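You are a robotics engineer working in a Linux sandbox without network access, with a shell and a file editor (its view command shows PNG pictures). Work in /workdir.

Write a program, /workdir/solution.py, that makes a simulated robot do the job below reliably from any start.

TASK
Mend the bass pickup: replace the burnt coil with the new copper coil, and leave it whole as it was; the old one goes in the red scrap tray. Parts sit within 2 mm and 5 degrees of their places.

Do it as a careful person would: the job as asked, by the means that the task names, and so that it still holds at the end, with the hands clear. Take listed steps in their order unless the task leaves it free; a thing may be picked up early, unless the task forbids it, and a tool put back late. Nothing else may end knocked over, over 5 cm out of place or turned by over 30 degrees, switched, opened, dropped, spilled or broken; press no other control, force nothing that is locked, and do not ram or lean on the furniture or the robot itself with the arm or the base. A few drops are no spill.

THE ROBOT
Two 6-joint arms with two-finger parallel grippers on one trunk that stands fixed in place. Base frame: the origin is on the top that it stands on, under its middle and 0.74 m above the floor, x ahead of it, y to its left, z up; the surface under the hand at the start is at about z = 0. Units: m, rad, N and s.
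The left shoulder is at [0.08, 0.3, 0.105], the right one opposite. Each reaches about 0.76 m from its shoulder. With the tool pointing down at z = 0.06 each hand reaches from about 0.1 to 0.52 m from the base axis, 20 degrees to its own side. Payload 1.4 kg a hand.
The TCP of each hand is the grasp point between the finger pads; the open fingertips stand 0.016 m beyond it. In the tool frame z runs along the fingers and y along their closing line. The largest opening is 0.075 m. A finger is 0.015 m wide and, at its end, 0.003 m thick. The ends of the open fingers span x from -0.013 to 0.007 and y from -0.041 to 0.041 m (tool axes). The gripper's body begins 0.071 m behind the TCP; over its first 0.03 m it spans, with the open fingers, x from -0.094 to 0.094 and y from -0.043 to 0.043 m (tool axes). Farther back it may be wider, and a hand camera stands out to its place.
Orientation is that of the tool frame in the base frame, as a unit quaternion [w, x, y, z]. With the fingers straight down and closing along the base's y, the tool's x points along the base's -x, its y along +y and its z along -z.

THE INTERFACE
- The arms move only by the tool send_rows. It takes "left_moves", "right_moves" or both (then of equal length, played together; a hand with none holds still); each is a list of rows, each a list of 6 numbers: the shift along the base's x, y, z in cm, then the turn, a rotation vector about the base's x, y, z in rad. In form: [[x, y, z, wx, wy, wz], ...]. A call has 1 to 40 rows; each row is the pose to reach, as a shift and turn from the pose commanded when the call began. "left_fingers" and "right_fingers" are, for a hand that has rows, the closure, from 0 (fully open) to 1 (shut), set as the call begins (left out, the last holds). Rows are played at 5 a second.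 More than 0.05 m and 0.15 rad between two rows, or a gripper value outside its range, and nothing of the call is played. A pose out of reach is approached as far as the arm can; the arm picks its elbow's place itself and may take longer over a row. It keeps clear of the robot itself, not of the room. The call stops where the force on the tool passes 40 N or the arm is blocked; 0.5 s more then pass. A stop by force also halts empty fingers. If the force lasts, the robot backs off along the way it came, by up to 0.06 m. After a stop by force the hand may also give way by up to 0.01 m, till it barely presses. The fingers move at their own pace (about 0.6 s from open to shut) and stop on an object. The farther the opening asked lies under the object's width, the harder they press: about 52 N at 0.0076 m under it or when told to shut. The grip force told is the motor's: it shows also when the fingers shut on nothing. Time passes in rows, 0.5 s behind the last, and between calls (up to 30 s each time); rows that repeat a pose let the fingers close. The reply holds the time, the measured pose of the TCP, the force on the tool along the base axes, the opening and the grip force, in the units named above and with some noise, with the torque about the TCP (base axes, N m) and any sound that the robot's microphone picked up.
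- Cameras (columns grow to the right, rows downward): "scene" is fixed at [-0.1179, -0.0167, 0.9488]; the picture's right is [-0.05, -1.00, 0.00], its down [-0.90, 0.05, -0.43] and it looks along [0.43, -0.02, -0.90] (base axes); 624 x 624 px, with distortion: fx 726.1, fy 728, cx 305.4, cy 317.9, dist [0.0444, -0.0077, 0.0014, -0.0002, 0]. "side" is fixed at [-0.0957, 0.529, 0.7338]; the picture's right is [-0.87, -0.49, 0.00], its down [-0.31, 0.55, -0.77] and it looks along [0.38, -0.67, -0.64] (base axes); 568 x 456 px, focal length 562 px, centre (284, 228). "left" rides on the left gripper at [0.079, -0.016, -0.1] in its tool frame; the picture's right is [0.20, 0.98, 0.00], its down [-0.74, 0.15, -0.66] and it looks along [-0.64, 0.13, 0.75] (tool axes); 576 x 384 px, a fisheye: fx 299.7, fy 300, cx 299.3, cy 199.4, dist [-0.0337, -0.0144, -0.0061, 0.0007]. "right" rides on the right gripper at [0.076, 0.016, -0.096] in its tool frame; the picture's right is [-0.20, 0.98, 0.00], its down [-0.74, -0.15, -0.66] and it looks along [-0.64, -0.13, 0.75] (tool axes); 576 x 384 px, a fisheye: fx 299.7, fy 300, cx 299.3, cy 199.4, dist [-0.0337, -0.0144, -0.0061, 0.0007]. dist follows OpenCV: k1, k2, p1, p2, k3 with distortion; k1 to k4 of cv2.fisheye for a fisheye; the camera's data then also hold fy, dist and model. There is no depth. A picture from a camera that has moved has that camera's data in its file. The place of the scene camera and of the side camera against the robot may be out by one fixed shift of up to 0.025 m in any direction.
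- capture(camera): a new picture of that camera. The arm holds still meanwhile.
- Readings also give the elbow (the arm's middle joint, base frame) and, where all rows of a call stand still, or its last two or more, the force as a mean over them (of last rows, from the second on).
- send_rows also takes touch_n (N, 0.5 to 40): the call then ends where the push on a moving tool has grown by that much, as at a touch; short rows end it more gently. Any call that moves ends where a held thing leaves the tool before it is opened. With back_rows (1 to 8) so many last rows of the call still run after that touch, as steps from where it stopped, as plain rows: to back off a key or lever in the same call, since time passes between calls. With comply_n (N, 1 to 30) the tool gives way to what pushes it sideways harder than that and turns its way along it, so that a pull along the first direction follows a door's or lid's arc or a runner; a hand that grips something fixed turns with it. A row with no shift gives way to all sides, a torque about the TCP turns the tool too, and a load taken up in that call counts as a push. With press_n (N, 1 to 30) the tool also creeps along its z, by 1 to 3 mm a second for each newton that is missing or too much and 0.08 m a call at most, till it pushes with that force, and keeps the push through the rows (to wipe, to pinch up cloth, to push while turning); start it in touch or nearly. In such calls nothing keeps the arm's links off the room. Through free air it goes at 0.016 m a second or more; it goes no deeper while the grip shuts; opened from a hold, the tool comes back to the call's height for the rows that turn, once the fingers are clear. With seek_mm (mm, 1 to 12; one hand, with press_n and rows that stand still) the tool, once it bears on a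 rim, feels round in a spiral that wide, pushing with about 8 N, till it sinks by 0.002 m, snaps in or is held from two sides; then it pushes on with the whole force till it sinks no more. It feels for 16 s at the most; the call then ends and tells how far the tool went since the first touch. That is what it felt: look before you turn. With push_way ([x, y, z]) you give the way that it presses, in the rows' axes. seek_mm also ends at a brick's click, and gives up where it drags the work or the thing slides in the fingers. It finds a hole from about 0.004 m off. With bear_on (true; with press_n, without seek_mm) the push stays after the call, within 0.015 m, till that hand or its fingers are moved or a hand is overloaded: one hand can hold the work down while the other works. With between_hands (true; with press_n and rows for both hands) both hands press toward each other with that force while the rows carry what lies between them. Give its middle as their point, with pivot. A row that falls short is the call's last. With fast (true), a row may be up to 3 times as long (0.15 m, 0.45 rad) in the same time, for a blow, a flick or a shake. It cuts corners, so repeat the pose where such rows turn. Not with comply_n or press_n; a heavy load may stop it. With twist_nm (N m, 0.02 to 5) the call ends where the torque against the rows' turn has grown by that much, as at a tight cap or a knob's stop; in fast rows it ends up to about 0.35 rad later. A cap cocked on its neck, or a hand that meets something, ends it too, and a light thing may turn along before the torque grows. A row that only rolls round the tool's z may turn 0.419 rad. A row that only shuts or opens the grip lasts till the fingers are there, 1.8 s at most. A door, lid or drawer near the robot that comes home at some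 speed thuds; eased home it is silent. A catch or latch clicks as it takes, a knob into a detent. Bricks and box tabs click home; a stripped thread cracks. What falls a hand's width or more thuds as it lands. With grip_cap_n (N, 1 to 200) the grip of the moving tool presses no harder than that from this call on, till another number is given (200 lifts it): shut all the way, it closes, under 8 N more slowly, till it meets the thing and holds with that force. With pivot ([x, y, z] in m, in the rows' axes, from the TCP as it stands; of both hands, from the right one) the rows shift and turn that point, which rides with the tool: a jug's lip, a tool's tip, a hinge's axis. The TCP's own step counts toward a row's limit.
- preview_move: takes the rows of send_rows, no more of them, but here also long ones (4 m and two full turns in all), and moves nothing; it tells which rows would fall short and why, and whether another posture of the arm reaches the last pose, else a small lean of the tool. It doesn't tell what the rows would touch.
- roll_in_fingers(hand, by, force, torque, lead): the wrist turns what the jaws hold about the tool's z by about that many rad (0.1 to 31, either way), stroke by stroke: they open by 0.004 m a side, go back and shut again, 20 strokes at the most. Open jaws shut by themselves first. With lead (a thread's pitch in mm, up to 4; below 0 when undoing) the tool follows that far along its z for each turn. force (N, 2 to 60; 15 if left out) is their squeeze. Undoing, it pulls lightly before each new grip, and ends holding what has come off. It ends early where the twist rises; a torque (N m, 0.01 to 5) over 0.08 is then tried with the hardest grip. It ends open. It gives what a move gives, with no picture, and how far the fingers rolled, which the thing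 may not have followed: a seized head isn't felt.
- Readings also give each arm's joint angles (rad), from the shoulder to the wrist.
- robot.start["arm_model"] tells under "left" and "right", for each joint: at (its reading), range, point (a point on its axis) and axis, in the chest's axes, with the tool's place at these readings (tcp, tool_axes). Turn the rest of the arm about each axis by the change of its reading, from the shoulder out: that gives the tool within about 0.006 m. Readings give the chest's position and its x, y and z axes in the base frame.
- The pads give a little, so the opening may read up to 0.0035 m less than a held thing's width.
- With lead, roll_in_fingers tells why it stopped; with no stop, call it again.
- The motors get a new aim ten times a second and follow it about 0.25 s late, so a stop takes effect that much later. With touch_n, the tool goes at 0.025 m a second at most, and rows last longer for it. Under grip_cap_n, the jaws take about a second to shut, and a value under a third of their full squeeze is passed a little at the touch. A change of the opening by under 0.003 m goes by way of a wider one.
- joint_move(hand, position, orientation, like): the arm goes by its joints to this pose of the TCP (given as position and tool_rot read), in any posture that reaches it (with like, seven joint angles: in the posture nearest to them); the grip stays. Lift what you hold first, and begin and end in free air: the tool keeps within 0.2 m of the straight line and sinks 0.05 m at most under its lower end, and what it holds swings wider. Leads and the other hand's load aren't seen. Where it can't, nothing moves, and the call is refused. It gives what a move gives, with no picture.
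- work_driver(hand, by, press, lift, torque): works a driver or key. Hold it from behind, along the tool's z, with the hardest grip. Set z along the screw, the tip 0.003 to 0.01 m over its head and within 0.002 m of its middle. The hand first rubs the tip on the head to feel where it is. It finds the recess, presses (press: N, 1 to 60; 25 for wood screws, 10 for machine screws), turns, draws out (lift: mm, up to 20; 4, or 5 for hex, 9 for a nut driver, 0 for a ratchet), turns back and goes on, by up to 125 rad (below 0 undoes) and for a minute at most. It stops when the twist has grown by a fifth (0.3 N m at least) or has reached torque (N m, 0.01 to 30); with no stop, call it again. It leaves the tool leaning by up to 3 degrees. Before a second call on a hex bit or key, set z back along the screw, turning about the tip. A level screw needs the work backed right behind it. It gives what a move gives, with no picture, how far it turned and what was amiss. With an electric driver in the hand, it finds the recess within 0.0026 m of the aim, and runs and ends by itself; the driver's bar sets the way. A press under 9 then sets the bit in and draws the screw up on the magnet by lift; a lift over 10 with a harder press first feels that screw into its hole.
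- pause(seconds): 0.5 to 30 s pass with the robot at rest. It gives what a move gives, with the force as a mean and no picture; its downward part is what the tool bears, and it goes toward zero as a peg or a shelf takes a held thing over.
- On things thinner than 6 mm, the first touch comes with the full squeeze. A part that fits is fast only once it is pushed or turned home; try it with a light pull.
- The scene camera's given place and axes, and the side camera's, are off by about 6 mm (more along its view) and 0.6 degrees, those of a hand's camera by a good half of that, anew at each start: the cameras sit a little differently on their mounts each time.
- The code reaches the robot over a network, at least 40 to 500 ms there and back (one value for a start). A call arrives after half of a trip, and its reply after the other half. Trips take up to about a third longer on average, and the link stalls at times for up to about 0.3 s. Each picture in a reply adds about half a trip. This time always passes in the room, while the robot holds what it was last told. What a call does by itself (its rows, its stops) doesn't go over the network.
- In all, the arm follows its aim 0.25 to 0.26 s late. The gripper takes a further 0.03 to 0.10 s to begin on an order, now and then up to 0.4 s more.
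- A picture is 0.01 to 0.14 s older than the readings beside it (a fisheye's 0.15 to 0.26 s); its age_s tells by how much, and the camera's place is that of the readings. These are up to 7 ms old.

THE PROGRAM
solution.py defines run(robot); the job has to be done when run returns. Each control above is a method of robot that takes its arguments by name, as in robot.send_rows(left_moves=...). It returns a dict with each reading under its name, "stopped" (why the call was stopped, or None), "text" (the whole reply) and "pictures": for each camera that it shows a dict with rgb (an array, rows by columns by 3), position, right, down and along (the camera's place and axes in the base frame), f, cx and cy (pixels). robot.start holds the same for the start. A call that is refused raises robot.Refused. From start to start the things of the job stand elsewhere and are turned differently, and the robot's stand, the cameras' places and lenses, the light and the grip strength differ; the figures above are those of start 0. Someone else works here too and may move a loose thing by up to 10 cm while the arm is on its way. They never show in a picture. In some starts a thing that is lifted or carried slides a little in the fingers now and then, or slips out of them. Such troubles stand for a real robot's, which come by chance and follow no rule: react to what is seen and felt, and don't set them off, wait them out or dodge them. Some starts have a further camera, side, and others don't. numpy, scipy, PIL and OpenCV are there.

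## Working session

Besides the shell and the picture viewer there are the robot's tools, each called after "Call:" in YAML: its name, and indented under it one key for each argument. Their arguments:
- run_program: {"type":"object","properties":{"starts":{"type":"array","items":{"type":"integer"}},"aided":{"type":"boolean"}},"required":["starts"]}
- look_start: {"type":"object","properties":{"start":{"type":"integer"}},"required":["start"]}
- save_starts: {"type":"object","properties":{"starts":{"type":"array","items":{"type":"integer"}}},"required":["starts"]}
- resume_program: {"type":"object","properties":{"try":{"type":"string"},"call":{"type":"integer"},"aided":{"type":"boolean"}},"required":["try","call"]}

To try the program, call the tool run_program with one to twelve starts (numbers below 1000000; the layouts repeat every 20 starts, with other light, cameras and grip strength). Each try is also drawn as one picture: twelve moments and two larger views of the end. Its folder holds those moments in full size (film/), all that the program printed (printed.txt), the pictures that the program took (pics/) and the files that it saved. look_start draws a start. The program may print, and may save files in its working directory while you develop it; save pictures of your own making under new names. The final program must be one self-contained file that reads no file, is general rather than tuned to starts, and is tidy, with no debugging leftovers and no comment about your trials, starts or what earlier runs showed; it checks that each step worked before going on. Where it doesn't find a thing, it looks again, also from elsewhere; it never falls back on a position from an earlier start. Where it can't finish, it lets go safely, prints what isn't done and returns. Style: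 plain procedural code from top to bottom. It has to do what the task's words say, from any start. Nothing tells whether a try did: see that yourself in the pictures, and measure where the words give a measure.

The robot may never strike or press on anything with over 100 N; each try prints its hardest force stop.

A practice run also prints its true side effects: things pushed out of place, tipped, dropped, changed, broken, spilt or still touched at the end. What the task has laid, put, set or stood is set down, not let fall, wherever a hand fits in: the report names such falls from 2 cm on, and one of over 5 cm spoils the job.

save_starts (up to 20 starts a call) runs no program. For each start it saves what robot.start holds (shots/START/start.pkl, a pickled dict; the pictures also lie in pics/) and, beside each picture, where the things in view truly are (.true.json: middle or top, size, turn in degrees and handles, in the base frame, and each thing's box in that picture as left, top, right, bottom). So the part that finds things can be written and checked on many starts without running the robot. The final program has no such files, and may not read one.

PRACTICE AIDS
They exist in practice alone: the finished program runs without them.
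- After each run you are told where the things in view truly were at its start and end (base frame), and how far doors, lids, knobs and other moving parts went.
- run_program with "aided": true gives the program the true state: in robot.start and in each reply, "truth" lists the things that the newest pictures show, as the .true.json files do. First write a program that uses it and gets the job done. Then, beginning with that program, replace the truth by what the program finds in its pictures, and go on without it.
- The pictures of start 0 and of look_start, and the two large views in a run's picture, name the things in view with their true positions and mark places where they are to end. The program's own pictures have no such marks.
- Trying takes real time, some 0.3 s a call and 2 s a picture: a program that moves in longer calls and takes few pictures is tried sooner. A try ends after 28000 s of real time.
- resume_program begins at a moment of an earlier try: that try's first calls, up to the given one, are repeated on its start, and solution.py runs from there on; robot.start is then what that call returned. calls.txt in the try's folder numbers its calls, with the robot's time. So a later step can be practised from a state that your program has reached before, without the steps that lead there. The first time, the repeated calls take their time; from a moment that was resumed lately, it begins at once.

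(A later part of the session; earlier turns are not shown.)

```bash
cd /workdir && cat src/e_look.py
```

```text
# ---------------------------------------------------------------- what is where
# Each thing's pose is where it was last seen or laid. stack lists the parts on the pins.

THINGS = [HOLDER, TRAY, BURNT, COPPER, SCREEN, WHITE, COVER]
COILS = [BURNT, COPPER, WHITE]
ON_TABLE = np.array([8, 8, 1.5, 0.6 * DEG, 0.6 * DEG, 5 * DEG])
ON_PINS = np.array([1, 1, 2, 0.7 * DEG, 1.5 * DEG, DEG])
LOOSE = np.array([8, 8, 8, 6 * DEG, 8 * DEG, 6 * DEG])
ROUGH = np.array([20, 20, 20, 5 * DEG, 5 * DEG, 8 * DEG])
TABLE_MIDDLE = (260, -130)
LOOKOUTS = [(170, -230), (330, -330), (380, -170), (330, -10), (190, 30), (230, -400)]
stack = []


class Unfinished(Exception):
    """The job cannot go on."""


def is_in(thing, things):
    return any(thing is other for other in things)


def seat_of(part, height=None):
    """A part's pose on the pins, or with its foot at a given height above them."""
    turned = END_FOR_END if HOLDER.reversed and is_in(part, COILS) else np.eye(4)
    return HOLDER.pose @ frame((0, 0, part.seat if height is None else height)) @ turned


def bodies_near(thing, holder=None):
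    """What may hide a thing: the pins, the parts on them and the part in the hand."""
    holder = HOLDER.pose if holder is None else holder
    bodies = []
    if arm.held is not None and thing is not arm.held:
        bodies.append(apply(arm.tool @ arm.grip, arm.held.body))
    if thing is HOLDER and holder is not None:
        bodies += [apply(holder, part.body + [0, 0, part.seat]) for part in stack]
        bodies += [apply(holder, pin) for pin in PINS]
    elif is_in(thing, stack) and thing.seat + thing.height < PIN_TOP - 5:
        bodies += [apply(holder, np.maximum(pin, [-99, -99, thing.seat + thing.face + 3])) for pin in PINS]
    return bodies


def look():
    picture = arm.robot.capture(camera="right")["pictures"]["right"]
    view = new_view(picture, arm.tool @ arm.mount)
    view.hidden = [apply(arm.tool, body) for body in finger_bodies(arm.gap)]
    return view


def recognise(view, thing, guesses, spread, least=0.55):
    """The best fit of a thing near one of the guesses; None where none fits in outline and colour."""
    best = None
    for guess in guesses:
        pose = guess
        for reaches in ((7, 5, 3), (3, 2, 1.5)):
            bodies = bodies_near(thing, pose if thing is HOLDER else None)
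            pose, share = fit_pose(view, thing, pose, guess, spread, bodies, reaches)
        if is_in(thing, COILS):
            turned, other = fit_pose(view, thing, pose @ END_FOR_END, guess @ END_FOR_END, spread, bodies, (2, 1.5))
            pose, share = (turned, other) if other > share else (pose, share)
        score = share * (1 if thing is arm.held else colour_share(view, thing, pose, bodies))
        if score > least:
            best, least = pose, score
    return best


def sight(view, thing, centre, radius, spread=ON_TABLE, least=0.55, z=0):
    """Search a picture for a thing that lies at height z within radius of centre."""
    guesses = search(view, thing, centre, radius, np.arange(0, 180, 4) * DEG, z, bodies_near(None))
    return recognise(view, thing, guesses, spread, least)


def facing(pose):
    """Of a thing's two ends, the pose with x toward the one that the wrist turns to more easily."""
    return min((pose, pose @ END_FOR_END), key=lambda T: abs(joints_for(T @ OVER)[5]))


def above(pose, height):
    """The tool pointing down over a thing, along its length."""
    return level(*pose[:2, 3], height, heading_of(facing(pose))) @ OVER


def overlooking(pose, height=115):
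    """The tool's pose that brings a thing well into the hand camera's picture."""
    return above(pose, height) @ frame((25, 0, 0))


def holding():
    """Whether the part is still between the fingers; if not, it is noted where it was lost."""
    if arm.held is not None and not -4 < arm.gap - arm.held.width < 2:
        print(f"The {arm.held.name} is not in the fingers.")
        arm.held.pose, arm.held = arm.tool @ arm.grip, None
    return arm.held is not None


def headroom(tool):
    """How much higher the tool has to be to travel. A part is carried low, and raised only over the pins."""
    if arm.held is None:
        return 72 + FINGERTIP - tool[2, 3]
    x, y, z = apply(inv(HOLDER.pose) @ tool @ arm.grip, arm.held.body).T
    distance = np.hypot(np.maximum(np.abs(x) - 43, 0), y).min()
    return np.clip(PIN_TOP + 22 - distance, 38, PIN_TOP + 7) - z.min()


def route_to(goal):
    start, end = arm.joints, joints_for(goal)
    count = int(max(norm(goal[:3, 3] - arm.tool[:3, 3]) / 19, np.abs(end - start).max() / 0.115)) + 1
    poses = []
    for share in np.linspace(0, 1, count + 1):
        pose = tool_at(start + share * (end - start))
        pose[:3, 3] = arm.tool[:3, 3] + share * (goal[:3, 3] - arm.tool[:3, 3])
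        pose[2, 3] += max(0, headroom(pose))
        poses.append(pose)
    return path_through([poses[0], *poses, poses[-1], goal, goal])


def travel(goal):
    """Up to a safe height, across, and down to a pose. False if a part is lost on the way."""
    loaded = arm.held is not None
    for _ in range(3):
        follow(route_to(goal))
        if loaded and not holding():
            return False
        if not arm.stopped:
            return True
    raise Unfinished(f"the arm is held up ({arm.stopped})")


def can_travel(goal):
    """Whether the arm reaches a pose, clear of the robot's own body."""
    if not reachable(goal):
        return False
    path, start = route_to(goal), kinematics(arm.command)[0]
    rows = [(step_between(start, kinematics(joints)[0]) / [10, 10, 10, 1, 1, 1]).tolist() for joints in path[::-3][::-1]]
    return "fall short" not in arm.robot.preview_move(right_moves=rows)["text"]


def hints(thing):
    """Places where a thing may be, from the overhead camera and from looking around with the hand."""
    for lookout in [None] + LOOKOUTS:
        if lookout is not None:
            swing = np.arctan2(lookout[1] - arm.points[0, 1], lookout[0] - arm.points[0, 0])
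            travel(level(*lookout, 140, swing + np.pi) @ OVER)
            yield sight(look(), thing, lookout, 200, ROUGH, 0.35)
        picture = arm.robot.capture(camera="scene")["pictures"]["scene"]
        yield sight(new_view(picture, given_place(picture)), thing, TABLE_MIDDLE, 330, ROUGH * [1, 1, 1, 0.2, 0.2, 1], 0.35)


def find(thing, spread=ON_TABLE):
    """Find a thing on the table and see it from straight above."""
    for hint in hints(thing):
        if hint is not None and reachable(above(hint, 60)):
            travel(overlooking(hint))
            pose = sight(look(), thing, hint[:2, 3], 120, spread)
            if pose is not None:
                thing.pose = pose
                return
    raise Unfinished(f"the {thing.name} was not found")


def calibrate():
    """Find the holder, and from several views of it and of the fingers the arm's and the camera's errors."""
    find(HOLDER, ROUGH)
    HOLDER.pose = facing(HOLDER.pose)
    given, mounts, views = arm.mount, [], []
    for x, y, z, turn in ((10, 0, 125, 0), (10, -90, 125, 0), (-10, -30, 115, -70), (-20, -10, 115, -130),
                          (0, 70, 120, -40), (10, 0, 100, 0)):
        goal = level(*HOLDER.pose[:2, 3], 0, heading_of(HOLDER.pose)) @ level(x, y, z, turn * DEG) @ OVER
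        if not reachable(goal @ frame((0, 0, 30))):
            continue
        travel(goal)
        view = look()
        guesses = search(view, HOLDER, HOLDER.pose[:2, 3], 35, heading_of(HOLDER.pose) + np.arange(-9, 10, 3) * DEG, count=2)
        pose = recognise(view, HOLDER, guesses, ROUGH, 0.6)
        if pose is None:
            continue
        views.append((arm.joints, inv(view.place) @ pose))
        mount, share = fit_mount(view, arm.gap, given)
        if share > 0.6:
            mounts.append(offset_of(given, mount))
            middle = np.median(mounts, axis=0)
            arm.mount = given @ frame(middle[:3], middle[3:])

        def misses(unknown):
            holder = level(*unknown[5:7], 0, unknown[7])
            seen = [offset_of(holder, kinematics(joints + np.r_[0, unknown[:5]])[0] @ arm.mount @ place) for joints, place in views]
            return np.r_[(np.array(seen) / [1, 1, 0.6, 0.012, 0.008, 0.005]).ravel(), unknown[:5] / [0.03, 0.03, 0.05, 0.05, 0.08]]

        unknown = least_squares(misses, np.r_[arm.offsets[1:], HOLDER.pose[:2, 3], heading_of(HOLDER.pose)], loss="soft_l1").x
        arm.offsets = np.r_[0, unknown[:5]]
        arm.tool = tool_at(arm.joints)
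        HOLDER.pose = level(*unknown[5:7], 0, unknown[7])
    if len(views) < 3 or not mounts:
        raise Unfinished("the hand camera could not be calibrated on the holder")


def see_holder(view):
    """Refit the holder, which takes up the arm's error in this posture. True if it is seen."""
    guess, spread = level(*HOLDER.pose[:2, 3], 0, heading_of(HOLDER.pose)), np.array([4, 4, 1.5, 0.3 * DEG, 0.3 * DEG, DEG])
    pose = recognise(view, HOLDER, [guess], spread, 0.65)
    if pose is None:
        guesses = search(view, HOLDER, guess[:2, 3], 15, heading_of(guess) + np.array([-2, 0, 2]) * DEG, bodies=bodies_near(HOLDER))
        pose = recognise(view, HOLDER, guesses, spread, 0.5)
    if pose is not None:
        HOLDER.pose = pose
    return pose is not None


def see_held(view):
    """Refit the part in the hand, which may have slid or swung between the pads. True if it is seen."""
    part, spread = arm.held, np.array([3, 0.6, 2, 0.7 * DEG, 3 * DEG, 0.8 * DEG])
    pitch = np.arctan2(arm.grip[2, 0], abs(arm.grip[0, 0]))
    ends = np.eye(4) if arm.grip[0, 0] > 0 else END_FOR_END
    grip = frame(arm.grip[:3, 3] * [1, 0, 1]) @ OVER @ ends @ frame(turn=(0, pitch, 0))
    pose = recognise(view, part, [arm.tool @ grip], spread, 0.7)
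    if pose is None:
        guesses = [arm.tool @ frame((x, 0, z)) @ grip @ frame(turn=(0, turn * DEG, 0))
                   for x in (0, -6, 6) for z in (0, 5) for turn in (0, -9, 9)]
        pose = recognise(view, part, guesses, spread * [1.5, 1, 1.5, 1, 2, 1], 0.45)
    if pose is not None:
        arm.grip = inv(arm.tool) @ pose
    return pose is not None


def locate(part):
    """With the hand empty, see where a part lies now: on the pins, near its last place, or anywhere."""
    last, part.pose = part.pose, None
    if is_in(part, stack):
        stack.pop()
    for viewpoint in (None, overlooking(last, 95), above(last, 110) @ frame((50, 60, 0)), above(last, 110) @ frame((-30, -60, 0))):
        if viewpoint is not None:
            travel(viewpoint)
        view = look()
        if norm(last[:2, 3] - HOLDER.pose[:2, 3]) < 30:
            stack.append(part)
            if see_holder(view):
                part.pose = recognise(view, part, [seat_of(part)], ON_PINS, 0.5)
                if part.pose is not None and is_seated(part):
                    return
            stack.pop()
        part.pose = recognise(view, part, [last], ON_TABLE if last[2, 3] < 8 else LOOSE, 0.6)
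        for z, spread in ((0, ON_TABLE), (4, LOOSE), (20, LOOSE), (45, LOOSE)):
            if part.pose is None and viewpoint is not None:
                part.pose = sight(view, part, last[:2, 3], 110, spread, 0.55, z)
        if part.pose is not None:
            return
    find(part)


def is_seated(part):
    miss = offset_of(seat_of(part), part.pose if (inv(seat_of(part)) @ part.pose)[0, 0] > 0 else part.pose @ END_FOR_END)
    return norm(miss[:2]) < 2 and abs(miss[2]) < 1.8 and norm(miss[3:]) < 2.5 * DEG


def free_spot(view, near, heading):
    """The nearest pose in this view with bare table under a part and the open fingers, or None."""
    cell, half = 2.5, 110
    colours, valid = plan_view(view, near, half, 0, cell, bodies_near(None))
    bare = cv2.medianBlur((valid & (likeness(view, colours, None) > 0.4)).astype(np.uint8), 3)
    for thing in THINGS:
        if thing.pose is not None and thing is not arm.held and not is_in(thing, stack):
            corners = (apply(thing.pose, thing.body)[:, :2] - near) / cell + half
            cv2.fillConvexPoly(bare, cv2.convexHull(corners.round().astype(np.int32)), 0)
    x, y = np.tensordot(level(0, 0, 0, -heading)[:2, :2], np.meshgrid(*[np.arange(-28, 29) * cell] * 2), 1)
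    room = ((np.abs(x) < 54) & (np.abs(y) < 36)).astype(np.uint8)
    rows, columns = np.nonzero(cv2.erode(bare, room, borderValue=0)[::2, ::2])
    offsets = (2 * np.column_stack([columns, rows]) - half) * cell
    for offset in sorted(offsets, key=norm)[:200]:
        spot = level(*(near + offset), 0, heading)
        if norm(spot[:2, 3] - arm.points[0, :2]) > 190 and reachable(above(spot, 70)):
            return spot
    return None
```

```bash
cd /workdir && cat src/f_job.py; cat dev/trace.py
```

```text
# ---------------------------------------------------------------- handling the parts

def raised(pose, height):
    return frame((0, 0, height)) @ pose


def aligned(pose, like):
    """The pose, turned end for end if that makes it point like the other."""
    return pose if pose[:3, 0] @ like[:3, 0] > 0 else pose @ END_FOR_END


def grip_on(part, pose):
    """The tool's pose for gripping a part at its middle, with the camera over the x end of pose."""
    return pose @ frame((0, 0, part.height - part.bite + FINGERTIP)) @ OVER


def held_pose():
    return arm.tool @ arm.grip


def approach_on_pins(part):
    """Hover over the top part on the pins. Returns its pose, or None if it is not seen there."""
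    travel(raised(grip_on(part, HOLDER.pose), PIN_TOP + 12 - part.height + part.bite))
    view = look()
    seen = recognise(view, part, [seat_of(part)], ON_PINS, 0.4) if see_holder(view) else None
    if seen is None:
        return None
    if part is WHITE and not HOLDER.known:
        HOLDER.reversed, HOLDER.known = (inv(HOLDER.pose) @ seen)[0, 0] < 0, True
    part.pose = aligned(seat_of(part), seen)
    return aligned(part.pose, HOLDER.pose)


def approach_loose(part):
    """Hover over a loose part, following it if it has been moved. Returns its pose, or None."""
    for _ in range(4):
        ways = [facing(part.pose), facing(part.pose) @ END_FOR_END]
        if part is COPPER or part is WHITE:
            ways = [part.pose, part.pose @ END_FOR_END][::-1 if HOLDER.reversed else 1]
        way = next((way for way in ways if can_travel(grip_on(part, way))), None)
        if way is None:
            raise Unfinished(f"the {part.name} is out of reach")
        travel(raised(grip_on(part, way), part.bite + 20))
        view, lying = look(), abs(part.pose[2, 3]) < 4 and tilt_of(part.pose) < 3 * DEG
        seen = recognise(view, part, [part.pose], ON_TABLE if lying else LOOSE, 0.6)
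        if seen is None:
            seen = sight(view, part, part.pose[:2, 3], 110)
        if seen is None:
            return None
        moved = offset_of(way, aligned(seen, way))
        part.pose, turned = seen, seen[:3, 0] @ part.pose[:3, 0] < 0
        if norm(moved[:2]) < 8 and abs(moved[5]) < 8 * DEG and not (turned and is_in(part, COILS)):
            return aligned(seen, way)
    return None


def take(part):
    """Grip a part and lift it clear. Returns a view of it in the hand, or None if it is not there."""
    set_fingers(part.width + 20)
    way = approach_on_pins(part) if is_in(part, stack) else approach_loose(part)
    if way is None:
        return None
    goal = grip_on(part, way)
    glide(raised(goal, part.bite + 6))
    glide(goal, pace=6, learn=False)
    settle(goal, 1.3)
    set_fingers(0)
    arm.held, arm.grip = part, inv(arm.tool) @ part.pose
    if holding():
        if is_in(part, stack):
            stack.pop()
        glide(raised(goal, max(20, headroom(goal))), pace=6, learn=False)
    if holding():
        view = look()
        if see_held(view):
            return view
    return None


def let_go():
    part = arm.held
    part.pose, arm.held = held_pose(), None
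    send([arm.joints])
    set_fingers(part.width + 20)
    glide(raised(arm.tool, part.bite + 18))


def set_down(pose):
    """Carry the part in the hand to a pose on a surface and lay it there. True if it was laid."""
    if not travel(raised(pose, 12) @ inv(arm.grip)):
        return False
    see_held(look())
    glide(raised(pose, -2) @ inv(arm.grip), pace=4, learn=False)
    if not holding() or held_pose()[2, 3] > pose[2, 3] + 5:
        return False
    let_go()
    return True


def park(view, near=None, heading=None):
    """Lay the part in the hand on a bare place of the table."""
    near = HOLDER.pose[:2, 3] if near is None else near
    heading = heading_of(held_pose()) if heading is None else heading
    for x, y in ((-110, 0), (0, 80), (0, -80), (110, 0), (0, 0)):
        spot = free_spot(view, near, heading)
        if (spot is not None and set_down(spot)) or not holding():
            return
        if not travel(level(*apply(HOLDER.pose, (x, y, 0))[:2], 85, heading_of(HOLDER.pose)) @ OVER):
            return
        view = look()
    raise Unfinished(f"there is no room for the {arm.held.name}")


def scrap(view):
    """Lay the part in the hand along the middle of the tray."""
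    for _ in range(4):
        if not travel(overlooking(TRAY.pose, 64)):
            return
        last = TRAY.pose
        TRAY.pose = sight(look(), TRAY, last[:2, 3], 110, least=0.5)
        if TRAY.pose is None:
            find(TRAY)
        elif norm(TRAY.pose[:2, 3] - last[:2, 3]) < 15:
            set_down(aligned(level(*TRAY.pose[:2, 3], TRAY_FLOOR, heading_of(TRAY.pose)), held_pose()))
            return


def over_pins(height, x=0, y=0):
    """The tool's pose that holds the part in line with the pins, its foot at this height."""
    goal = seat_of(arm.held, height) @ frame((x, y, 0))
    return (goal if is_in(arm.held, COILS) else aligned(goal, held_pose())) @ inv(arm.grip)


def foot_height():
    return (inv(HOLDER.pose) @ held_pose())[2, 3]


def see_both():
    view = look()
    return holding() and see_holder(view) and see_held(view)


def line_up(height):
    """Steer the part in the hand by sight till its holes are over the pins."""
    for _ in range(4):
        if not see_both():
            return False
        miss = offset_of(over_pins(height) @ arm.grip, held_pose())
        if abs(miss[0]) < 0.6 and abs(miss[1]) + 30 * abs(miss[5]) < 0.7 and abs(miss[2]) < 1.6 and norm(miss[3:5]) < 1.2 * DEG:
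            break
        settle(over_pins(height), 0.45)
    return holding()


def slide_down(part):
    """Lower the part along the pins in stages, circling where it catches. True if it went all the way."""
    for low in [*np.arange(PIN_TOP - 5, part.seat + 4, -9), part.seat - 3]:
        enough = max(low + 2.8, part.seat + 1.3)
        sway([over_pins(height) for height in np.linspace(foot_height(), low, 4)[1:]])
        if holding() and foot_height() > enough:
            circle = [(1.3 * np.cos(angle), 1.3 * np.sin(angle)) for angle in np.arange(8) * 45 * DEG]
            sway([over_pins(low - 2, x, y) for x, y in circle + [(0, 0)]])
        if not holding() or foot_height() > enough + 1.5:
            return False
    return True


def fit(view):
    """Put the part in the hand on the pins. A coil that is held by the wrong end is first laid down turned."""
    part, hover = arm.held, PIN_TOP + 3
    if is_in(part, COILS) and (arm.grip[0, 0] < 0) != HOLDER.reversed:
        roll = arm.joints[5]
        park(view, arm.tool[:2, 3], heading_of(held_pose()) + roll - np.copysign(90 * DEG, roll))
        return
    for _ in range(4):
        if not travel(over_pins(hover + 2)) or not line_up(hover):
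            return
        if slide_down(part) and see_both() and foot_height() < part.seat + 3:
            let_go()
        if not holding():
            return
        glide(over_pins(hover + 2), pace=4, learn=False)
        if not holding():
            return


def is_parked(part):
    return not is_in(part, stack) and abs(part.pose[2, 3]) < 4 and tilt_of(part.pose) < 3 * DEG


def is_scrapped(part):
    x, y, z = np.abs(apply(inv(TRAY.pose) @ part.pose, part.body)).max(0)
    return x < TRAY.length / 2 and y < TRAY.width / 2 and z < TRAY.height


def is_fitted(part):
    return is_in(part, stack) and (not is_in(part, COILS) or part.pose[:3, 0] @ seat_of(part)[:3, 0] > 0)


def bring(part, put, is_there):
    """Take a part and put it away until it is seen to be there."""
    for _ in range(8):
        view = take(part)
        if view is not None:
            put(view)
        if holding():
            park(look())
        if arm.gap < part.width + 15:
            set_fingers(part.width + 20)
        locate(part)
        if is_there(part):
            return
    raise Unfinished(f"the {part.name} could not be brought to its place")


def withdraw(home):
    """Lay down what is still in the hand and move it clear."""
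    try:
        if holding():
            park(look())
    except Unfinished:
        if holding():
            glide(raised(arm.tool, -held_pose()[2, 3]), pace=4, learn=False, touch_n=8)
            let_go()
    set_fingers(75)
    travel(home)


def run(robot):
    start_arm(robot)
    arm.mount, arm.held = inv(arm.tool) @ given_place(robot.start["pictures"]["right"]), None
    home = raised(arm.tool, 20)
    for thing in THINGS:
        thing.pose = None
    HOLDER.reversed = HOLDER.known = False
    stack[:] = [BURNT, SCREEN, WHITE, COVER]
    steps = [(part, park, is_parked, f"lift off the {part.name}") for part in (COVER, WHITE, SCREEN)]
    steps += [(BURNT, scrap, is_scrapped, "lay the burnt coil in the scrap tray")]
    steps += [(part, fit, is_fitted, f"fit the {part.name}") for part in (COPPER, SCREEN, WHITE, COVER)]
    try:
        calibrate()
        for part in stack:
            part.pose = seat_of(part)
        find(TRAY)
        find(COPPER)
        while steps:
            bring(*steps[0][:3])
            steps.pop(0)
        print("The pickup is mended and the burnt coil is in the scrap tray.")
    except (Unfinished, robot.Refused) as reason:
        print(f"Stopped: {reason}. Not done: {', '.join(step[3] for step in steps)}.")
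    try:
        withdraw(home)
    except (Unfinished, robot.Refused) as reason:
        print(f"The hand could not be moved clear: {reason}.")
# ---- development wrapper: logs to trace.txt / trace.pkl
import pickle as _pk, functools as _ft, traceback as _tb
np.set_printoptions(precision=2,suppress=True,linewidth=220)
_T=SimpleNamespace(depth=0,calls=0,lines=[],fits=[],time=0,truth=None,views={},robot=None)
def _log(*a): _T.lines.append(f'{_T.calls:3d} '+' '*_T.depth+' '.join(str(x) for x in a))
def _p(T): return 'None' if T is None else '(%.1f %.1f %.1f h%.1f t%.1f)'%(*T[:3,3],heading_of(T)/DEG,min(tilt_of(T),np.pi-tilt_of(T))/DEG)
def _o(o): return '[%.2f %.2f %.2f | %.1f %.1f %.1f]'%(*o[:3],*(o[3:]/DEG))
def _fmt(x):
    if isinstance(x,SimpleNamespace): return getattr(x,'name','view')
    if isinstance(x,np.ndarray) and x.shape==(4,4): return _p(x)
    if isinstance(x,float): return '%.1f'%x
    if callable(x): return x.__name__
    return str(x)[:40]
class _Robot:
    def __init__(s,r): s.r=r; s.start=r.start; s.Refused=r.Refused
    def __getattr__(s,n):
        def f(**k):
            _T.calls+=1; r=getattr(s.r,n)(**k)
            if r.get('truth'): _T.truth=r['truth']
            if n=='send_rows':
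                _T.time=r['time'];_T.F=r['right_wrist_force']
                if r['stopped']: _log('STOPPED',r['stopped'])
                t=r['text'].lower()
                for w in ('sound','fell short','falls short','fall short'):
                    if w in t: _log('TEXT',[l for l in r['text'].split('\n') if w in l.lower()]); break
            if n=='preview_move' and 'fall short' in r['text']: _log('PREVIEW',r['text'][:200])
            if n=='capture': _T.lastpic=(_T.calls,k['camera'])
            return r
        return f
def _wrap(name,after=None):
    if name not in globals(): return
    f=globals()[name]
    @_ft.wraps(f)
    def g(*a,**k):
        if after is None: _log('>',name,*[_fmt(x) for x in a])
        _T.depth+=after is None
        try: r=f(*a,**k)
        finally: _T.depth-=after is None
        if after: after(r,*a,**k)
        elif r is not None and not isinstance(r,SimpleNamespace): _log('<',name,_fmt(r))
        return r
    globals()[name]=g
def _tr(thing):
    key={'holder':'cover','scrap tray':'red scrap','white coil':'white','steel screen':'screen'}.get(thing.name,thing.name)
    for t in _T.truth or []:
        if key in t['name'] and thing is not HOLDER and 'centre' in t: return f"true {[round(c*1000) for c in t['centre']]} {t['yaw']} {t['tilt']}"
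    return ''
_scores=[]
def _fit(r,view,thing,*a,**k): _scores.append(r[1])
def _col(r,*a,**k): _scores.append(-r-1e-9)
def _rec(r,view,thing,guesses,spread,*a,**k):
    sc=[];
    for i,v in enumerate(_scores):
        if v<0: sc.append('/'.join('%d'%(abs(x)*100) for x in _scores[max(0,i-(2 if is_in(thing,COILS) else 1)):i+1]))
    _scores.clear()
    extra=''
    if r is not None and thing is not HOLDER and HOLDER.pose is not None and norm(r[:2,3]-HOLDER.pose[:2,3])<15:
        o=offset_of(HOLDER.pose,r if (inv(HOLDER.pose)@r)[0,0]>0 else r@END_FOR_END);extra='rel'+_o(o)
    if r is not None and thing is arm.held: extra+=' grip'+_o(offset_of(OVER,inv(arm.tool)@(r if (inv(arm.tool)@r)[0,0]>0 else r@END_FOR_END)))
    _log('see',thing.name,'pic',view.pic[0],_p(r),' '.join(sc[:4]),extra,_tr(thing))
    _T.fits.append(dict(pic=view.pic,thing=thing.name,pose=r,guesses=list(guesses),spread=spread,place=view.place,hidden=view.hidden,bodies=bodies_near(thing,r if thing is HOLDER else None),tool=arm.tool,joints=arm.joints,gap=arm.gap,held=arm.held and arm.held.name,stack=[p.name for p in stack],holder=HOLDER.pose,truth=_T.truth))
def _nv(r,*a): r.pic=_T.lastpic
def _sw(r,poses,*a,**k): _log('sway',_o(offset_of(poses[-1]@OVER,arm.tool@OVER)),'F',_T.F)
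def _gl(r,goal,*a,**k): _log('move',_p(goal),_o(offset_of(goal@OVER,arm.tool@OVER)),'gap %.1f t %.0f'%(arm.gap,_T.time))
_wrap('fit_pose',_fit);_wrap('colour_share',_col);_wrap('recognise',_rec);_wrap('new_view',_nv);_wrap('sway',_sw);_wrap('glide',_gl);_wrap('travel',_gl)
_wrap('set_fingers',lambda r,o:_log('fingers %.0f -> %.1f'%(o,arm.gap)))
_wrap('fit_mount',lambda r,*a:_log('mount',r[0][:3,3],'%.2f'%r[1]))
for _n in 'calibrate find take set_down park line_up slide_down fit free_spot scrap locate bring withdraw stand_up drag_clear'.split(): _wrap(_n)
_print=print
def print(*a): _log('PRINT',*a); _print(*a)
_run=run
def run(robot):
    try: _run(_Robot(robot))
    except Exception: _log(_tb.format_exc()); _print(_tb.format_exc()[-600:])
    _log('offsets',arm.offsets*1000,'play',arm.play*1000,'mount',arm.mount[:3,3])
    open('trace.txt','w').write('\n'.join(_T.lines)+'\n'); _pk.dump(_T.fits,open('trace.pkl','wb'))
```

```bash
cd /workdir && cut -c1-200 runs/010_start4/trace.txt | grep -n -i -E "PREVIEW|PRINT|take|bring|copper" | head -40; echo; cut -c1-190 runs/010_start11/trace.txt | grep -E "free_spot|park|PRINT|withdraw|bring|set_down" | head -60
```

```text
30: 20 > find copper coil
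31: 21  see copper coil pic 21 (71.0 -125.5 2.2 h-72.1 t0.1) 85/95/100 49/52/48 47/47/52  true [66, -143, 6] -72.0 0
33: 23  see copper coil pic 23 (86.0 -141.0 1.0 h-72.2 t0.4) 77/90/100 58/57/78 61/61/78  true [66, -143, 6] -72.0 0
34: 23 > bring cover park is_parked
35: 23  > take cover
58: 39 > bring white coil park is_parked
59: 39  > take white coil
81: 54 > bring steel screen park is_parked
82: 54  > take steel screen
104: 69 > bring burnt coil scrap is_scrapped
105: 69  > take burnt coil
128: 87 > bring copper coil fit is_fitted
129: 87  > take copper coil
131: 89   PREVIEW right hand would fall short: row 9 (row 9: the arm would meet the robot's body; short by 0.025 m and 0.0 rad; no clear posture reaches the last pose from here; it does with the tool turn
132: 89 PRINT Stopped: the copper coil is out of reach. Not done: fit the copper coil, fit the steel screen, fit the white coil, fit the cover.

 21 > bring cover park is_parked
 29  > park view
 29   > free_spot view [ 274.02 -117.38] -1.6
 29   < free_spot (354.0 -142.4 0.0 h-90.0 t0.0)
 29   > set_down (354.0 -142.4 0.0 h-90.0 t0.0)
 35   < set_down True
 36 > bring white coil park is_parked
 44  > park view
 44   > free_spot view [ 273.89 -117.38] -1.6
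 44   < free_spot (423.9 -117.4 0.0 h-89.8 t0.0)
 44   > set_down (423.9 -117.4 0.0 h-89.8 t0.0)
 50   < set_down True
 51 > bring steel screen park is_parked
 59  > park view
 59   > free_spot view [ 274.25 -117.36] -1.6
 59   < free_spot (44.2 32.6 0.0 h-90.0 t0.0)
 59   > set_down (44.2 32.6 0.0 h-90.0 t0.0)
 62   < set_down False
 64   > free_spot view [ 274.25 -117.36] -1.6
 64   < free_spot (244.2 32.6 0.0 h-90.0 t0.0)
 64   > set_down (244.2 32.6 0.0 h-90.0 t0.0)
 68   < set_down False
 70   > free_spot view [ 274.25 -117.36] -1.6
 70   < free_spot (264.2 32.6 0.0 h-90.0 t0.0)
 70   > set_down (264.2 32.6 0.0 h-90.0 t0.0)
 73   < set_down False
 75   > free_spot view [ 274.25 -117.36] -1.6
 75   < free_spot (269.2 32.6 0.0 h-90.0 t0.0)
 75   > set_down (269.2 32.6 0.0 h-90.0 t0.0)
 79   < set_down False
 81   > free_spot view [ 274.25 -117.36] -1.6
 81   < free_spot (274.2 32.6 0.0 h-90.0 t0.0)
 81   > set_down (274.2 32.6 0.0 h-90.0 t0.0)
 85   < set_down False
 87 PRINT Stopped: there is no room for the steel screen. Not done: lift off the steel screen, lay the burnt coil in the scrap tray, fit the copper coil, fit the steel screen, fit the white 
 87 > withdraw (398.8 -293.4 141.4 h179.7 t1.4)
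 88  > park view
 88   > free_spot view [ 274.25 -117.36] -1.6
 88   < free_spot (274.2 32.6 0.0 h-90.4 t0.0)
 88   > set_down (274.2 32.6 0.0 h-90.4 t0.0)
 92   < set_down False
 94   > free_spot view [ 274.25 -117.36] -1.6
 94   < free_spot (274.2 32.6 0.0 h-90.4 t0.0)
 94   > set_down (274.2 32.6 0.0 h-90.4 t0.0)
 98   < set_down False
100   > free_spot view [ 274.25 -117.36] -1.6
100   < free_spot (274.2 32.6 0.0 h-90.4 t0.0)
100   > set_down (274.2 32.6 0.0 h-90.4 t0.0)
104   < set_down False
106   > free_spot view [ 274.25 -117.36] -1.6
106   < free_spot (274.2 32.6 0.0 h-90.4 t0.0)
106   > set_down (274.2 32.6 0.0 h-90.4 t0.0)
110   < set_down False
112   > free_spot view [ 274.25 -117.36] -1.6
112   < free_spot (274.2 32.6 0.0 h-90.4 t0.0)
112   > set_down (274.2 32.6 0.0 h-90.4 t0.0)
116   < set_down False
```

```bash
cd /workdir && cut -c1-175 runs/010_start0/trace.txt | sed -n '/bring copper/,/bring steel/p' | head -90; ls runs/010_start0
```

```text
 83 > bring copper coil fit is_fitted
 83  > take copper coil
 84   fingers 41 -> 40.9
 86   move (154.7 -48.2 47.9 h-78.8 t0.5) [0.85 -1.62 -1.12 | -0.1 -0.1 0.3] gap 40.9 t 152
 87   see copper coil pic 87 (155.0 -48.8 0.3 h101.1 t0.6) 88/70/100  true [146, -47, 6] 101.0 0
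 88   move (155.1 -49.0 33.3 h-78.9 t0.6) [2.56 1.41 0.58 | -0.0 0.0 -0.4] gap 40.9 t 153
 89   move (155.1 -49.0 19.3 h-78.9 t0.6) [1.33 -0.03 0.68 | 0.1 0.3 -0.1] gap 40.9 t 155
 90   sway [0.70 0.82 0.75 | 0.1 0.1 -0.2] F [0.5, 0.5, 0.2]
 91   fingers 0 -> 20.0
 92   STOPPED stopped in row 8 (right hand): the held thing left the tool; the commanded pose is now the measured one
 92   move (155.1 -49.0 57.2 h-78.9 t0.6) [-2.91 1.10 -1.72 | 0.4 0.5 0.2] gap 0.0 t 163
 92   PRINT The copper coil is not in the fingers.
 93  fingers 41 -> 40.7
 93  > locate copper coil
 94   see copper coil pic 94 None 22/21/63  true [151, -43, 6] 101.0 0
 95   move (159.6 -69.5 95.0 h-78.3 t0.0) [1.17 -1.37 -3.13 | -0.2 -0.1 -0.1] gap 40.7 t 167
 96   see copper coil pic 96 None 32/30/60  true [151, -43, 6] 101.0 0
 96   see copper coil pic 96 (161.8 -45.7 0.6 h100.4 t0.4) 90/72/100 58/58/84 55/55/78  true [151, -43, 6] 101.0 0
 96  > take copper coil
 97   fingers 41 -> 40.7
 99   move (161.8 -45.8 47.6 h-79.6 t0.4) [-1.13 -0.29 -2.92 | -0.2 -0.3 0.1] gap 40.7 t 171
100   see copper coil pic 100 (159.3 -43.3 1.0 h100.7 t0.8) 89/72/100  true [151, -43, 6] 101.0 0
101   move (159.4 -43.6 34.0 h-79.3 t0.8) [-0.16 0.32 -1.45 | -0.2 -0.3 -0.0] gap 40.7 t 173
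102   move (159.4 -43.6 20.0 h-79.3 t0.8) [1.13 0.48 -1.41 | 0.0 -0.2 -0.0] gap 40.7 t 174
103   sway [0.78 0.34 -0.99 | 0.1 -0.1 -0.0] F [0.6, 1.2, -0.2]
104   fingers 0 -> 20.0
105   move (159.4 -43.6 55.7 h-79.3 t0.8) [-0.54 -0.31 -1.36 | -0.4 -0.0 0.3] gap 20.0 t 182
106   see copper coil pic 106 (158.9 -43.1 36.9 h100.8 t1.1)   grip[0.26 0.01 -17.54 | -0.2 0.2 -0.2] true [151, -41, 40] 101.0 0
106  > fit view
106   > park view [158.98 -43.07] 2.9
106    > free_spot view [158.98 -43.07] 2.9
106    < free_spot (279.0 31.9 0.0 h165.0 t0.0)
106    > set_down (279.0 31.9 0.0 h165.0 t0.0)
107     move (278.7 31.9 29.5 h-14.9 t0.3) [-0.05 0.89 -0.78 | -0.5 0.5 0.1] gap 20.0 t 187
108     see copper coil pic 108 (278.9 32.7 11.1 h165.1 t0.7)   grip[0.17 -0.00 -17.63 | -0.1 0.2 -0.2] true [268, 36, 16] 165.0 1
109     move (278.7 32.0 15.6 h-14.9 t0.3) [-1.92 0.49 2.57 | -0.2 0.4 0.1] gap 20.0 t 189
111     fingers 41 -> 40.9
112     move (277.0 32.9 44.6 h-14.6 t0.2) [0.24 -0.72 -2.00 | -0.7 0.3 0.0] gap 40.9 t 192
112    < set_down True
112  > locate copper coil
113   see copper coil pic 113 (276.9 32.3 1.1 h165.2 t0.7) 95/76/100  true [268, 35, 6] 165.0 0
113  > take copper coil
114   fingers 41 -> 40.9
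115   PREVIEW right hand would fall short: row 11, 12, 13 (row 11: joint 6 at its end (1 is at the shoulder); short by 0.002 m and 2.845 rad; another posture of the arm reache
117   move (277.2 32.3 48.1 h-14.8 t0.7) [-0.42 0.85 -1.09 | -0.2 0.3 -0.0] gap 40.9 t 197
118   see copper coil pic 118 (278.6 33.1 0.4 h165.0 t0.7) 92/74/100  true [268, 35, 6] 165.0 0
119   move (278.8 33.1 33.4 h-15.0 t0.7) [-0.45 0.22 -0.27 | -0.2 0.1 0.0] gap 40.9 t 198
120   move (278.8 33.1 19.4 h-15.0 t0.7) [-0.74 0.43 0.25 | 0.0 0.2 0.2] gap 40.9 t 200
121   fingers 0 -> 20.0
122   move (278.8 33.1 54.8 h-15.0 t0.7) [0.06 -0.65 -3.34 | -0.4 0.2 -0.1] gap 20.0 t 204
123   see copper coil pic 123 (279.0 32.2 34.9 h164.9 t0.9)   grip[0.63 0.04 -16.56 | -0.2 -0.4 0.0] true [268, 35, 38] 166.0 0
123  > fit view
123   > park view [278.7   32.44] 2.7
123    > free_spot view [278.7   32.44] 2.7
123    < free_spot (163.7 -42.6 0.0 h154.9 t0.0)
123    > set_down (163.7 -42.6 0.0 h154.9 t0.0)
124     move (163.2 -42.4 28.6 h-25.1 t0.5) [-0.28 -0.63 -1.98 | -0.6 0.0 -0.0] gap 20.0 t 208
125     see copper coil pic 125 (163.0 -43.1 9.9 h154.9 t0.6)   grip[0.56 0.03 -16.64 | -0.2 -0.4 0.1] true [154, -42, 14] 155.0 1
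126     move (163.3 -42.4 14.6 h-25.2 t0.5) [0.31 -0.88 3.27 | -0.3 0.1 -0.1] gap 20.0 t 210
128     fingers 41 -> 40.9
129     move (163.3 -43.6 44.3 h-25.2 t0.7) [0.07 -0.36 1.24 | -0.0 0.1 0.0] gap 40.9 t 213
129    < set_down True
129  > locate copper coil
130   see copper coil pic 130 (163.3 -44.8 1.8 h155.0 t0.6) 88/72/100  true [154, -43, 6] 155.0 0
130  > take copper coil
131   fingers 41 -> 40.9
133   move (163.5 -44.8 48.8 h155.0 t0.6) [-0.14 0.37 -0.61 | 1.2 0.4 -0.0] gap 40.9 t 223
134   see copper coil pic 134 (163.6 -42.5 0.6 h154.8 t0.4) 87/71/100  true [154, -43, 6] 155.0 0
135   move (163.7 -42.5 33.6 h154.8 t0.4) [0.47 0.21 -0.51 | 0.8 0.2 0.2] gap 40.9 t 224
136   move (163.7 -42.5 19.6 h154.8 t0.4) [-0.08 0.20 -1.69 | 0.4 0.2 0.1] gap 40.9 t 226
137   fingers 0 -> 20.0
138   move (163.7 -42.5 54.1 h154.8 t0.4) [0.36 -0.54 -0.02 | 0.5 0.1 -0.1] gap 20.0 t 230
139   see copper coil pic 139 (163.0 -41.9 37.0 h155.1 t0.5)   grip[0.52 0.08 -17.07 | -0.2 0.4 0.3] true [155, -40, 42] 155.0 0
139  > fit view
140   move (278.3 -118.7 73.2 h-90.6 t0.4) [1.48 0.09 -3.21 | -0.0 -0.4 0.1] gap 20.0 t 236
140   > line_up 55.0
141    see holder pic 141 (279.0 -120.0 0.1 h-90.2 t0.1) 95/100  
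141    see copper coil pic 141 (278.7 -120.7 52.5 h-90.3 t0.3)  rel[0.58 -0.18 52.43 | -0.1 -0.3 -0.0] grip[0.21 0.21 -17.47 | -0.2 0.4 0.3] true [268, -117, 60] -90.0 1
142    sway [-0.54 0.16 -0.47 | -0.1 -0.2 -0.0] F [-0.4, 0.5, -0.5]
143    sway [-0.15 -1.05 -1.24 | -0.0 -0.1 0.1] F [-0.1, 0.5, -0.3]
144    sway [0.19 0.59 -0.05 | -0.1 0.1 -0.0] F [1.3, 1.1, -1.4]
145    see holder pic 145 (278.2 -119.9 0.2 h-90.3 t0.2) 94/100  
145    see copper coil pic 145 (279.4 -120.3 55.1 h-90.3 t0.1)  rel[0.36 1.38 54.84 | -0.1 0.1 0.0] grip[0.27 0.21 -17.45 | -0.2 0.4 0.3] true [270, -117, 62] -90.0 1
146    sway [-0.15 -0.31 0.21 | -0.3 -0.1 0.3] F [-0.8, -0.6, -1.8]
147    see holder pic 147 (278.0 -119.7 0.2 h-90.2 t0.1) 94/100  
147    see copper coil pic 147 (277.7 -119.7 55.4 h-90.1 t0.2)  rel[0.06 -0.24 55.16 | -0.3 0.0 0.1] grip[0.23 0.23 -17.47 | -0.2 0.4 0.2] true [268, -116, 62] -90.0 1
147   < line_up True
147   > slide_down copper coil
148    sway [-0.11 0.04 3.88 | 0.4 0.3 -0.0] F [-1.7, -0.9, -0.1]
149    sway [-0.94 0.20 2.10 | 0.5 0.3 -0.0] F [-0.5, -1.0, -1.5]
calls.txt
film
film.png
pics
printed.txt
solution.py
trace.pkl
trace.txt
```

```bash
cd /workdir && cut -c1-185 runs/010_start11/trace.txt | sed -n '/bring steel/,/ 73 /p' | head -60; grep PREVIEW runs/010_start4/trace.txt | cut -c1-400; tail -1 runs/010_start11/trace.txt
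```

```text
 51 > bring steel screen park is_parked
 51  > take steel screen
 52   fingers 42 -> 41.2
 53   move (273.8 -117.4 80.0 h-90.1 t0.2) [-1.38 -1.26 0.12 | 0.0 0.1 0.1] gap 41.2 t 102
 54   see holder pic 54 (274.2 -117.4 -0.3 h-90.1 t0.2) 98/100  
 54   see steel screen pic 54 (274.3 -116.8 35.1 h-90.0 t0.1) 76/100 rel[-0.64 0.17 35.34 | -0.2 -0.1 0.1] true [269, -115, 39] -90.0 0
 55   move (274.1 -117.5 64.7 h-90.1 t0.2) [0.44 -0.89 1.25 | -0.0 -0.1 0.1] gap 41.2 t 104
 56   move (274.1 -117.5 54.0 h-90.1 t0.2) [0.37 -0.72 1.09 | 0.1 0.0 0.1] gap 41.2 t 105
 57   fingers 0 -> 20.7
 58   move (274.1 -117.5 76.9 h-90.1 t0.2) [-0.92 0.44 1.15 | 0.2 0.0 0.2] gap 20.7 t 110
 59   see steel screen pic 59 (274.7 -116.5 59.3 h-90.0 t0.4)  rel[-1.00 0.56 59.62 | 0.3 0.1 0.1] grip[-0.02 -0.01 -18.74 | 0.0 0.1 -0.1] true [269, -114, 63] -90.0 0
 59  > park view
 59   > free_spot view [ 274.25 -117.36] -1.6
 59   < free_spot (44.2 32.6 0.0 h-90.0 t0.0)
 59   > set_down (44.2 32.6 0.0 h-90.0 t0.0)
 60    move (44.3 32.6 30.7 h-89.9 t0.1) [20.07 31.12 26.86 | -0.1 0.0 0.3] gap 20.7 t 114
 61    see steel screen pic 61 (75.5 13.0 38.6 h-89.7 t0.2)   grip[-0.33 0.11 -19.03 | -0.0 0.1 -0.1] true [70, 14, 39] -90.0 1
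 62    move (44.1 32.4 17.0 h-89.9 t0.1) [15.45 32.37 31.98 | 0.3 0.7 -0.0] gap 20.7 t 118
 62   < set_down False
 63   move (274.5 -7.4 85.0 h-90.1 t0.0) [16.51 32.33 34.00 | -0.1 0.2 -0.2] gap 20.7 t 122
 64   > free_spot view [ 274.25 -117.36] -1.6
 64   < free_spot (244.2 32.6 0.0 h-90.0 t0.0)
 64   > set_down (244.2 32.6 0.0 h-90.0 t0.0)
 65    move (244.1 32.4 31.0 h-89.9 t0.1) [62.61 77.46 102.90 | 0.4 1.1 -0.7] gap 20.7 t 124
 66    see steel screen pic 66 (322.1 -28.7 114.2 h-90.6 t1.6)   grip[-0.78 0.21 -19.86 | 0.3 0.4 -0.0] true [314, -26, 118] -90.0 1
 68    move (244.1 32.0 17.9 h-89.9 t0.5) [65.25 77.01 113.80 | 0.5 1.0 -0.1] gap 20.7 t 126
 68   < set_down False
 69   move (354.2 -117.5 85.0 h-90.1 t0.0) [-83.88 -30.88 48.05 | 0.2 0.5 -0.2] gap 20.7 t 128
 70   > free_spot view [ 274.25 -117.36] -1.6
 70   < free_spot (264.2 32.6 0.0 h-90.0 t0.0)
 70   > set_down (264.2 32.6 0.0 h-90.0 t0.0)
 71    move (264.1 32.0 31.9 h-89.9 t0.5) [65.07 59.80 102.89 | 0.8 1.4 -0.3] gap 20.7 t 129
 72    see steel screen pic 72 (324.9 -31.1 115.0 h-90.2 t1.7)   grip[-0.83 0.20 -19.95 | 0.2 0.5 -0.0] true [317, -28, 119] -90.0 1
 73    move (264.1 32.0 18.0 h-89.9 t0.5) [65.36 61.55 119.25 | 0.8 1.8 -0.4] gap 20.7 t 130
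 89   PREVIEW right hand would fall short: row 9 (row 9: the arm would meet the robot's body; short by 0.025 m and 0.0 rad; no clear posture reaches the last pose from here; it does with the tool turned by [-0.244,
125 offsets [  0.    -6.9   11.67 -30.51  11.96 -47.12] play [30.75 35.   35.   32.88 32.69 35.  ] mount [ 81.82  14.81 -97.3 ]
```

View /workdir/runs/010_start11/film.png

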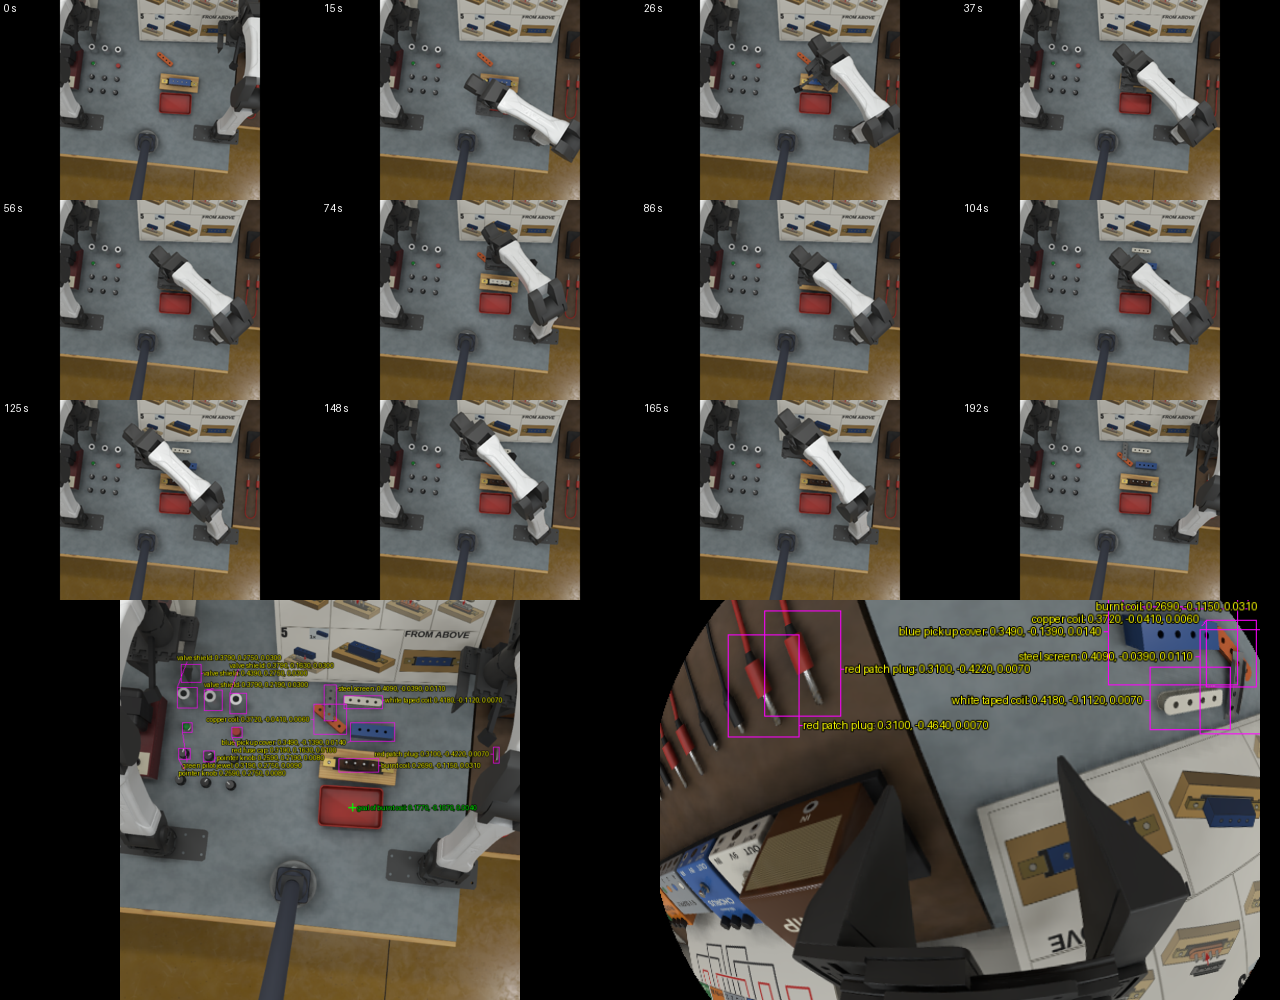

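```bash
cd /workdir && sed -n '58,66p' runs/010_start11/calls.txt | cut -c1-400; grep -n "" runs/010_start4/calls.txt | sed -n '88,92p' | cut -c1-300; cat runs/010_start3/trace.txt | cut -c1-175 | grep -n -B6 -A12 "not in the fingers" | head -90
```

```text
58 109.7 s send_rows
59 109.9 s capture
60 114.0 s send_rows
61 114.3 s capture
62 118.2 s send_rows
63 122.3 s send_rows
64 122.6 s capture
65 123.9 s send_rows
66 124.1 s capture
88:88 159.2 s send_rows
89:89 159.5 s preview_move
90:90 160.8 s send_rows
91:91 164.7 s send_rows
65- 44   see white coil pic 44 (324.4 -163.4 37.2 h-91.0 t0.4) 92/76/100 rel[-0.48 0.84 37.08 | 0.0 -0.4 -0.0] true [319, -165, 44] -90.0 0
66- 45   move (323.5 -163.9 72.1 h-91.0 t0.1) [-0.66 0.48 1.03 | 0.4 0.4 0.1] gap 38.0 t 106
67- 46   move (323.5 -163.9 61.1 h-91.0 t0.1) [0.24 0.97 1.12 | 0.3 0.1 -0.1] gap 38.0 t 108
68- 47   fingers 0 -> 17.5
69- 48   STOPPED stopped in row 5 (right hand): the held thing left the tool; the commanded pose is now the measured one
70- 48   move (323.5 -163.9 82.4 h-91.0 t0.1) [0.94 -0.09 -0.50 | 0.1 0.1 -0.1] gap 0.0 t 113
71: 48   PRINT The white coil is not in the fingers.
72- 49  fingers 38 -> 38.0
73- 49  > locate white coil
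74- 50   see holder pic 50 (323.7 -162.9 -0.0 h-90.8 t0.2) 96/100  
75- 50   see white coil pic 50 (324.3 -162.8 37.1 h-90.9 t0.3) 94/79/100 rel[-0.14 0.73 37.08 | 0.0 -0.2 -0.1] true [319, -165, 44] -90.0 0
76- 50  > take white coil
77- 51   fingers 38 -> 38.0
78- 52   move (323.6 -162.9 80.0 h-90.8 t0.2) [-0.33 -0.31 -0.74 | -0.1 -0.2 0.1] gap 38.0 t 119
79- 53   see holder pic 53 (323.1 -162.3 -0.0 h-90.6 t0.1) 96/100  
80- 53   see white coil pic 53 (323.7 -162.2 37.1 h-90.7 t0.3) 96/79/100 rel[-0.08 0.68 37.16 | -0.0 -0.3 -0.1] true [319, -165, 44] -90.0 0
81- 54   move (323.0 -162.3 72.0 h-90.6 t0.1) [0.96 -0.39 0.10 | -0.3 -0.2 -0.1] gap 38.0 t 121
82- 55   move (323.0 -162.3 61.0 h-90.6 t0.1) [0.27 -0.42 0.18 | 0.0 -0.0 -0.0] gap 38.0 t 122
83- 56   fingers 0 -> 17.5
--
126- 83   see burnt coil pic 83 (324.8 -163.8 25.9 h89.2 t0.1) 59/60/99 rel[-0.08 0.70 26.01 | -0.0 0.0 -0.0] true [319, -165, 31] -90.0 0
127- 84   move (324.0 -163.8 57.8 h-90.8 t0.1) [0.34 -0.49 -0.70 | -0.2 -0.2 -0.0] gap 41.9 t 170
128- 85   move (324.0 -163.8 44.3 h-90.8 t0.1) [-0.75 0.97 0.37 | 0.2 0.0 0.1] gap 41.9 t 172
129- 86   fingers 0 -> 20.0
130- 87   STOPPED stopped in row 7 (right hand): the held thing left the tool; the commanded pose is now the measured one
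131- 87   move (324.0 -163.8 77.6 h-90.8 t0.1) [-0.48 0.73 -1.32 | -0.2 -0.1 0.1] gap 0.0 t 178
132: 87   PRINT The burnt coil is not in the fingers.
133- 88  fingers 41 -> 41.4
134- 88  > locate burnt coil
135- 89   see holder pic 89 (323.9 -163.3 0.1 h-90.9 t0.1) 96/100  
136- 89   see burnt coil pic 89 (324.7 -163.4 26.0 h89.2 t0.1) 63/63/99 rel[0.02 0.82 25.91 | -0.0 0.1 0.0] true [319, -165, 31] -90.0 0
137- 89  > take burnt coil
138- 90   fingers 41 -> 41.4
139- 91   move (323.9 -163.3 80.1 h-90.9 t0.1) [0.57 -0.99 -2.22 | -0.3 -0.2 -0.2] gap 41.4 t 184
140- 92   see holder pic 92 (323.7 -163.2 -0.1 h-90.8 t0.2) 96/100  
141- 92   see burnt coil pic 92 (324.3 -163.4 26.1 h-90.8 t0.2) 64/61/99 rel[0.21 0.65 26.18 | -0.0 0.2 0.0] true [319, -165, 31] -90.0 0
142- 93   move (323.6 -163.2 57.9 h-90.8 t0.2) [-0.05 0.68 0.19 | -0.2 -0.1 -0.2] gap 41.4 t 186
143- 94   move (323.6 -163.2 44.4 h-90.8 t0.2) [-0.19 -1.84 0.39 | 0.1 0.2 0.1] gap 41.4 t 187
144- 95   sway [0.48 -1.24 0.79 | -0.0 0.1 -0.2] F [-1.5, -0.9, -1.6]
```

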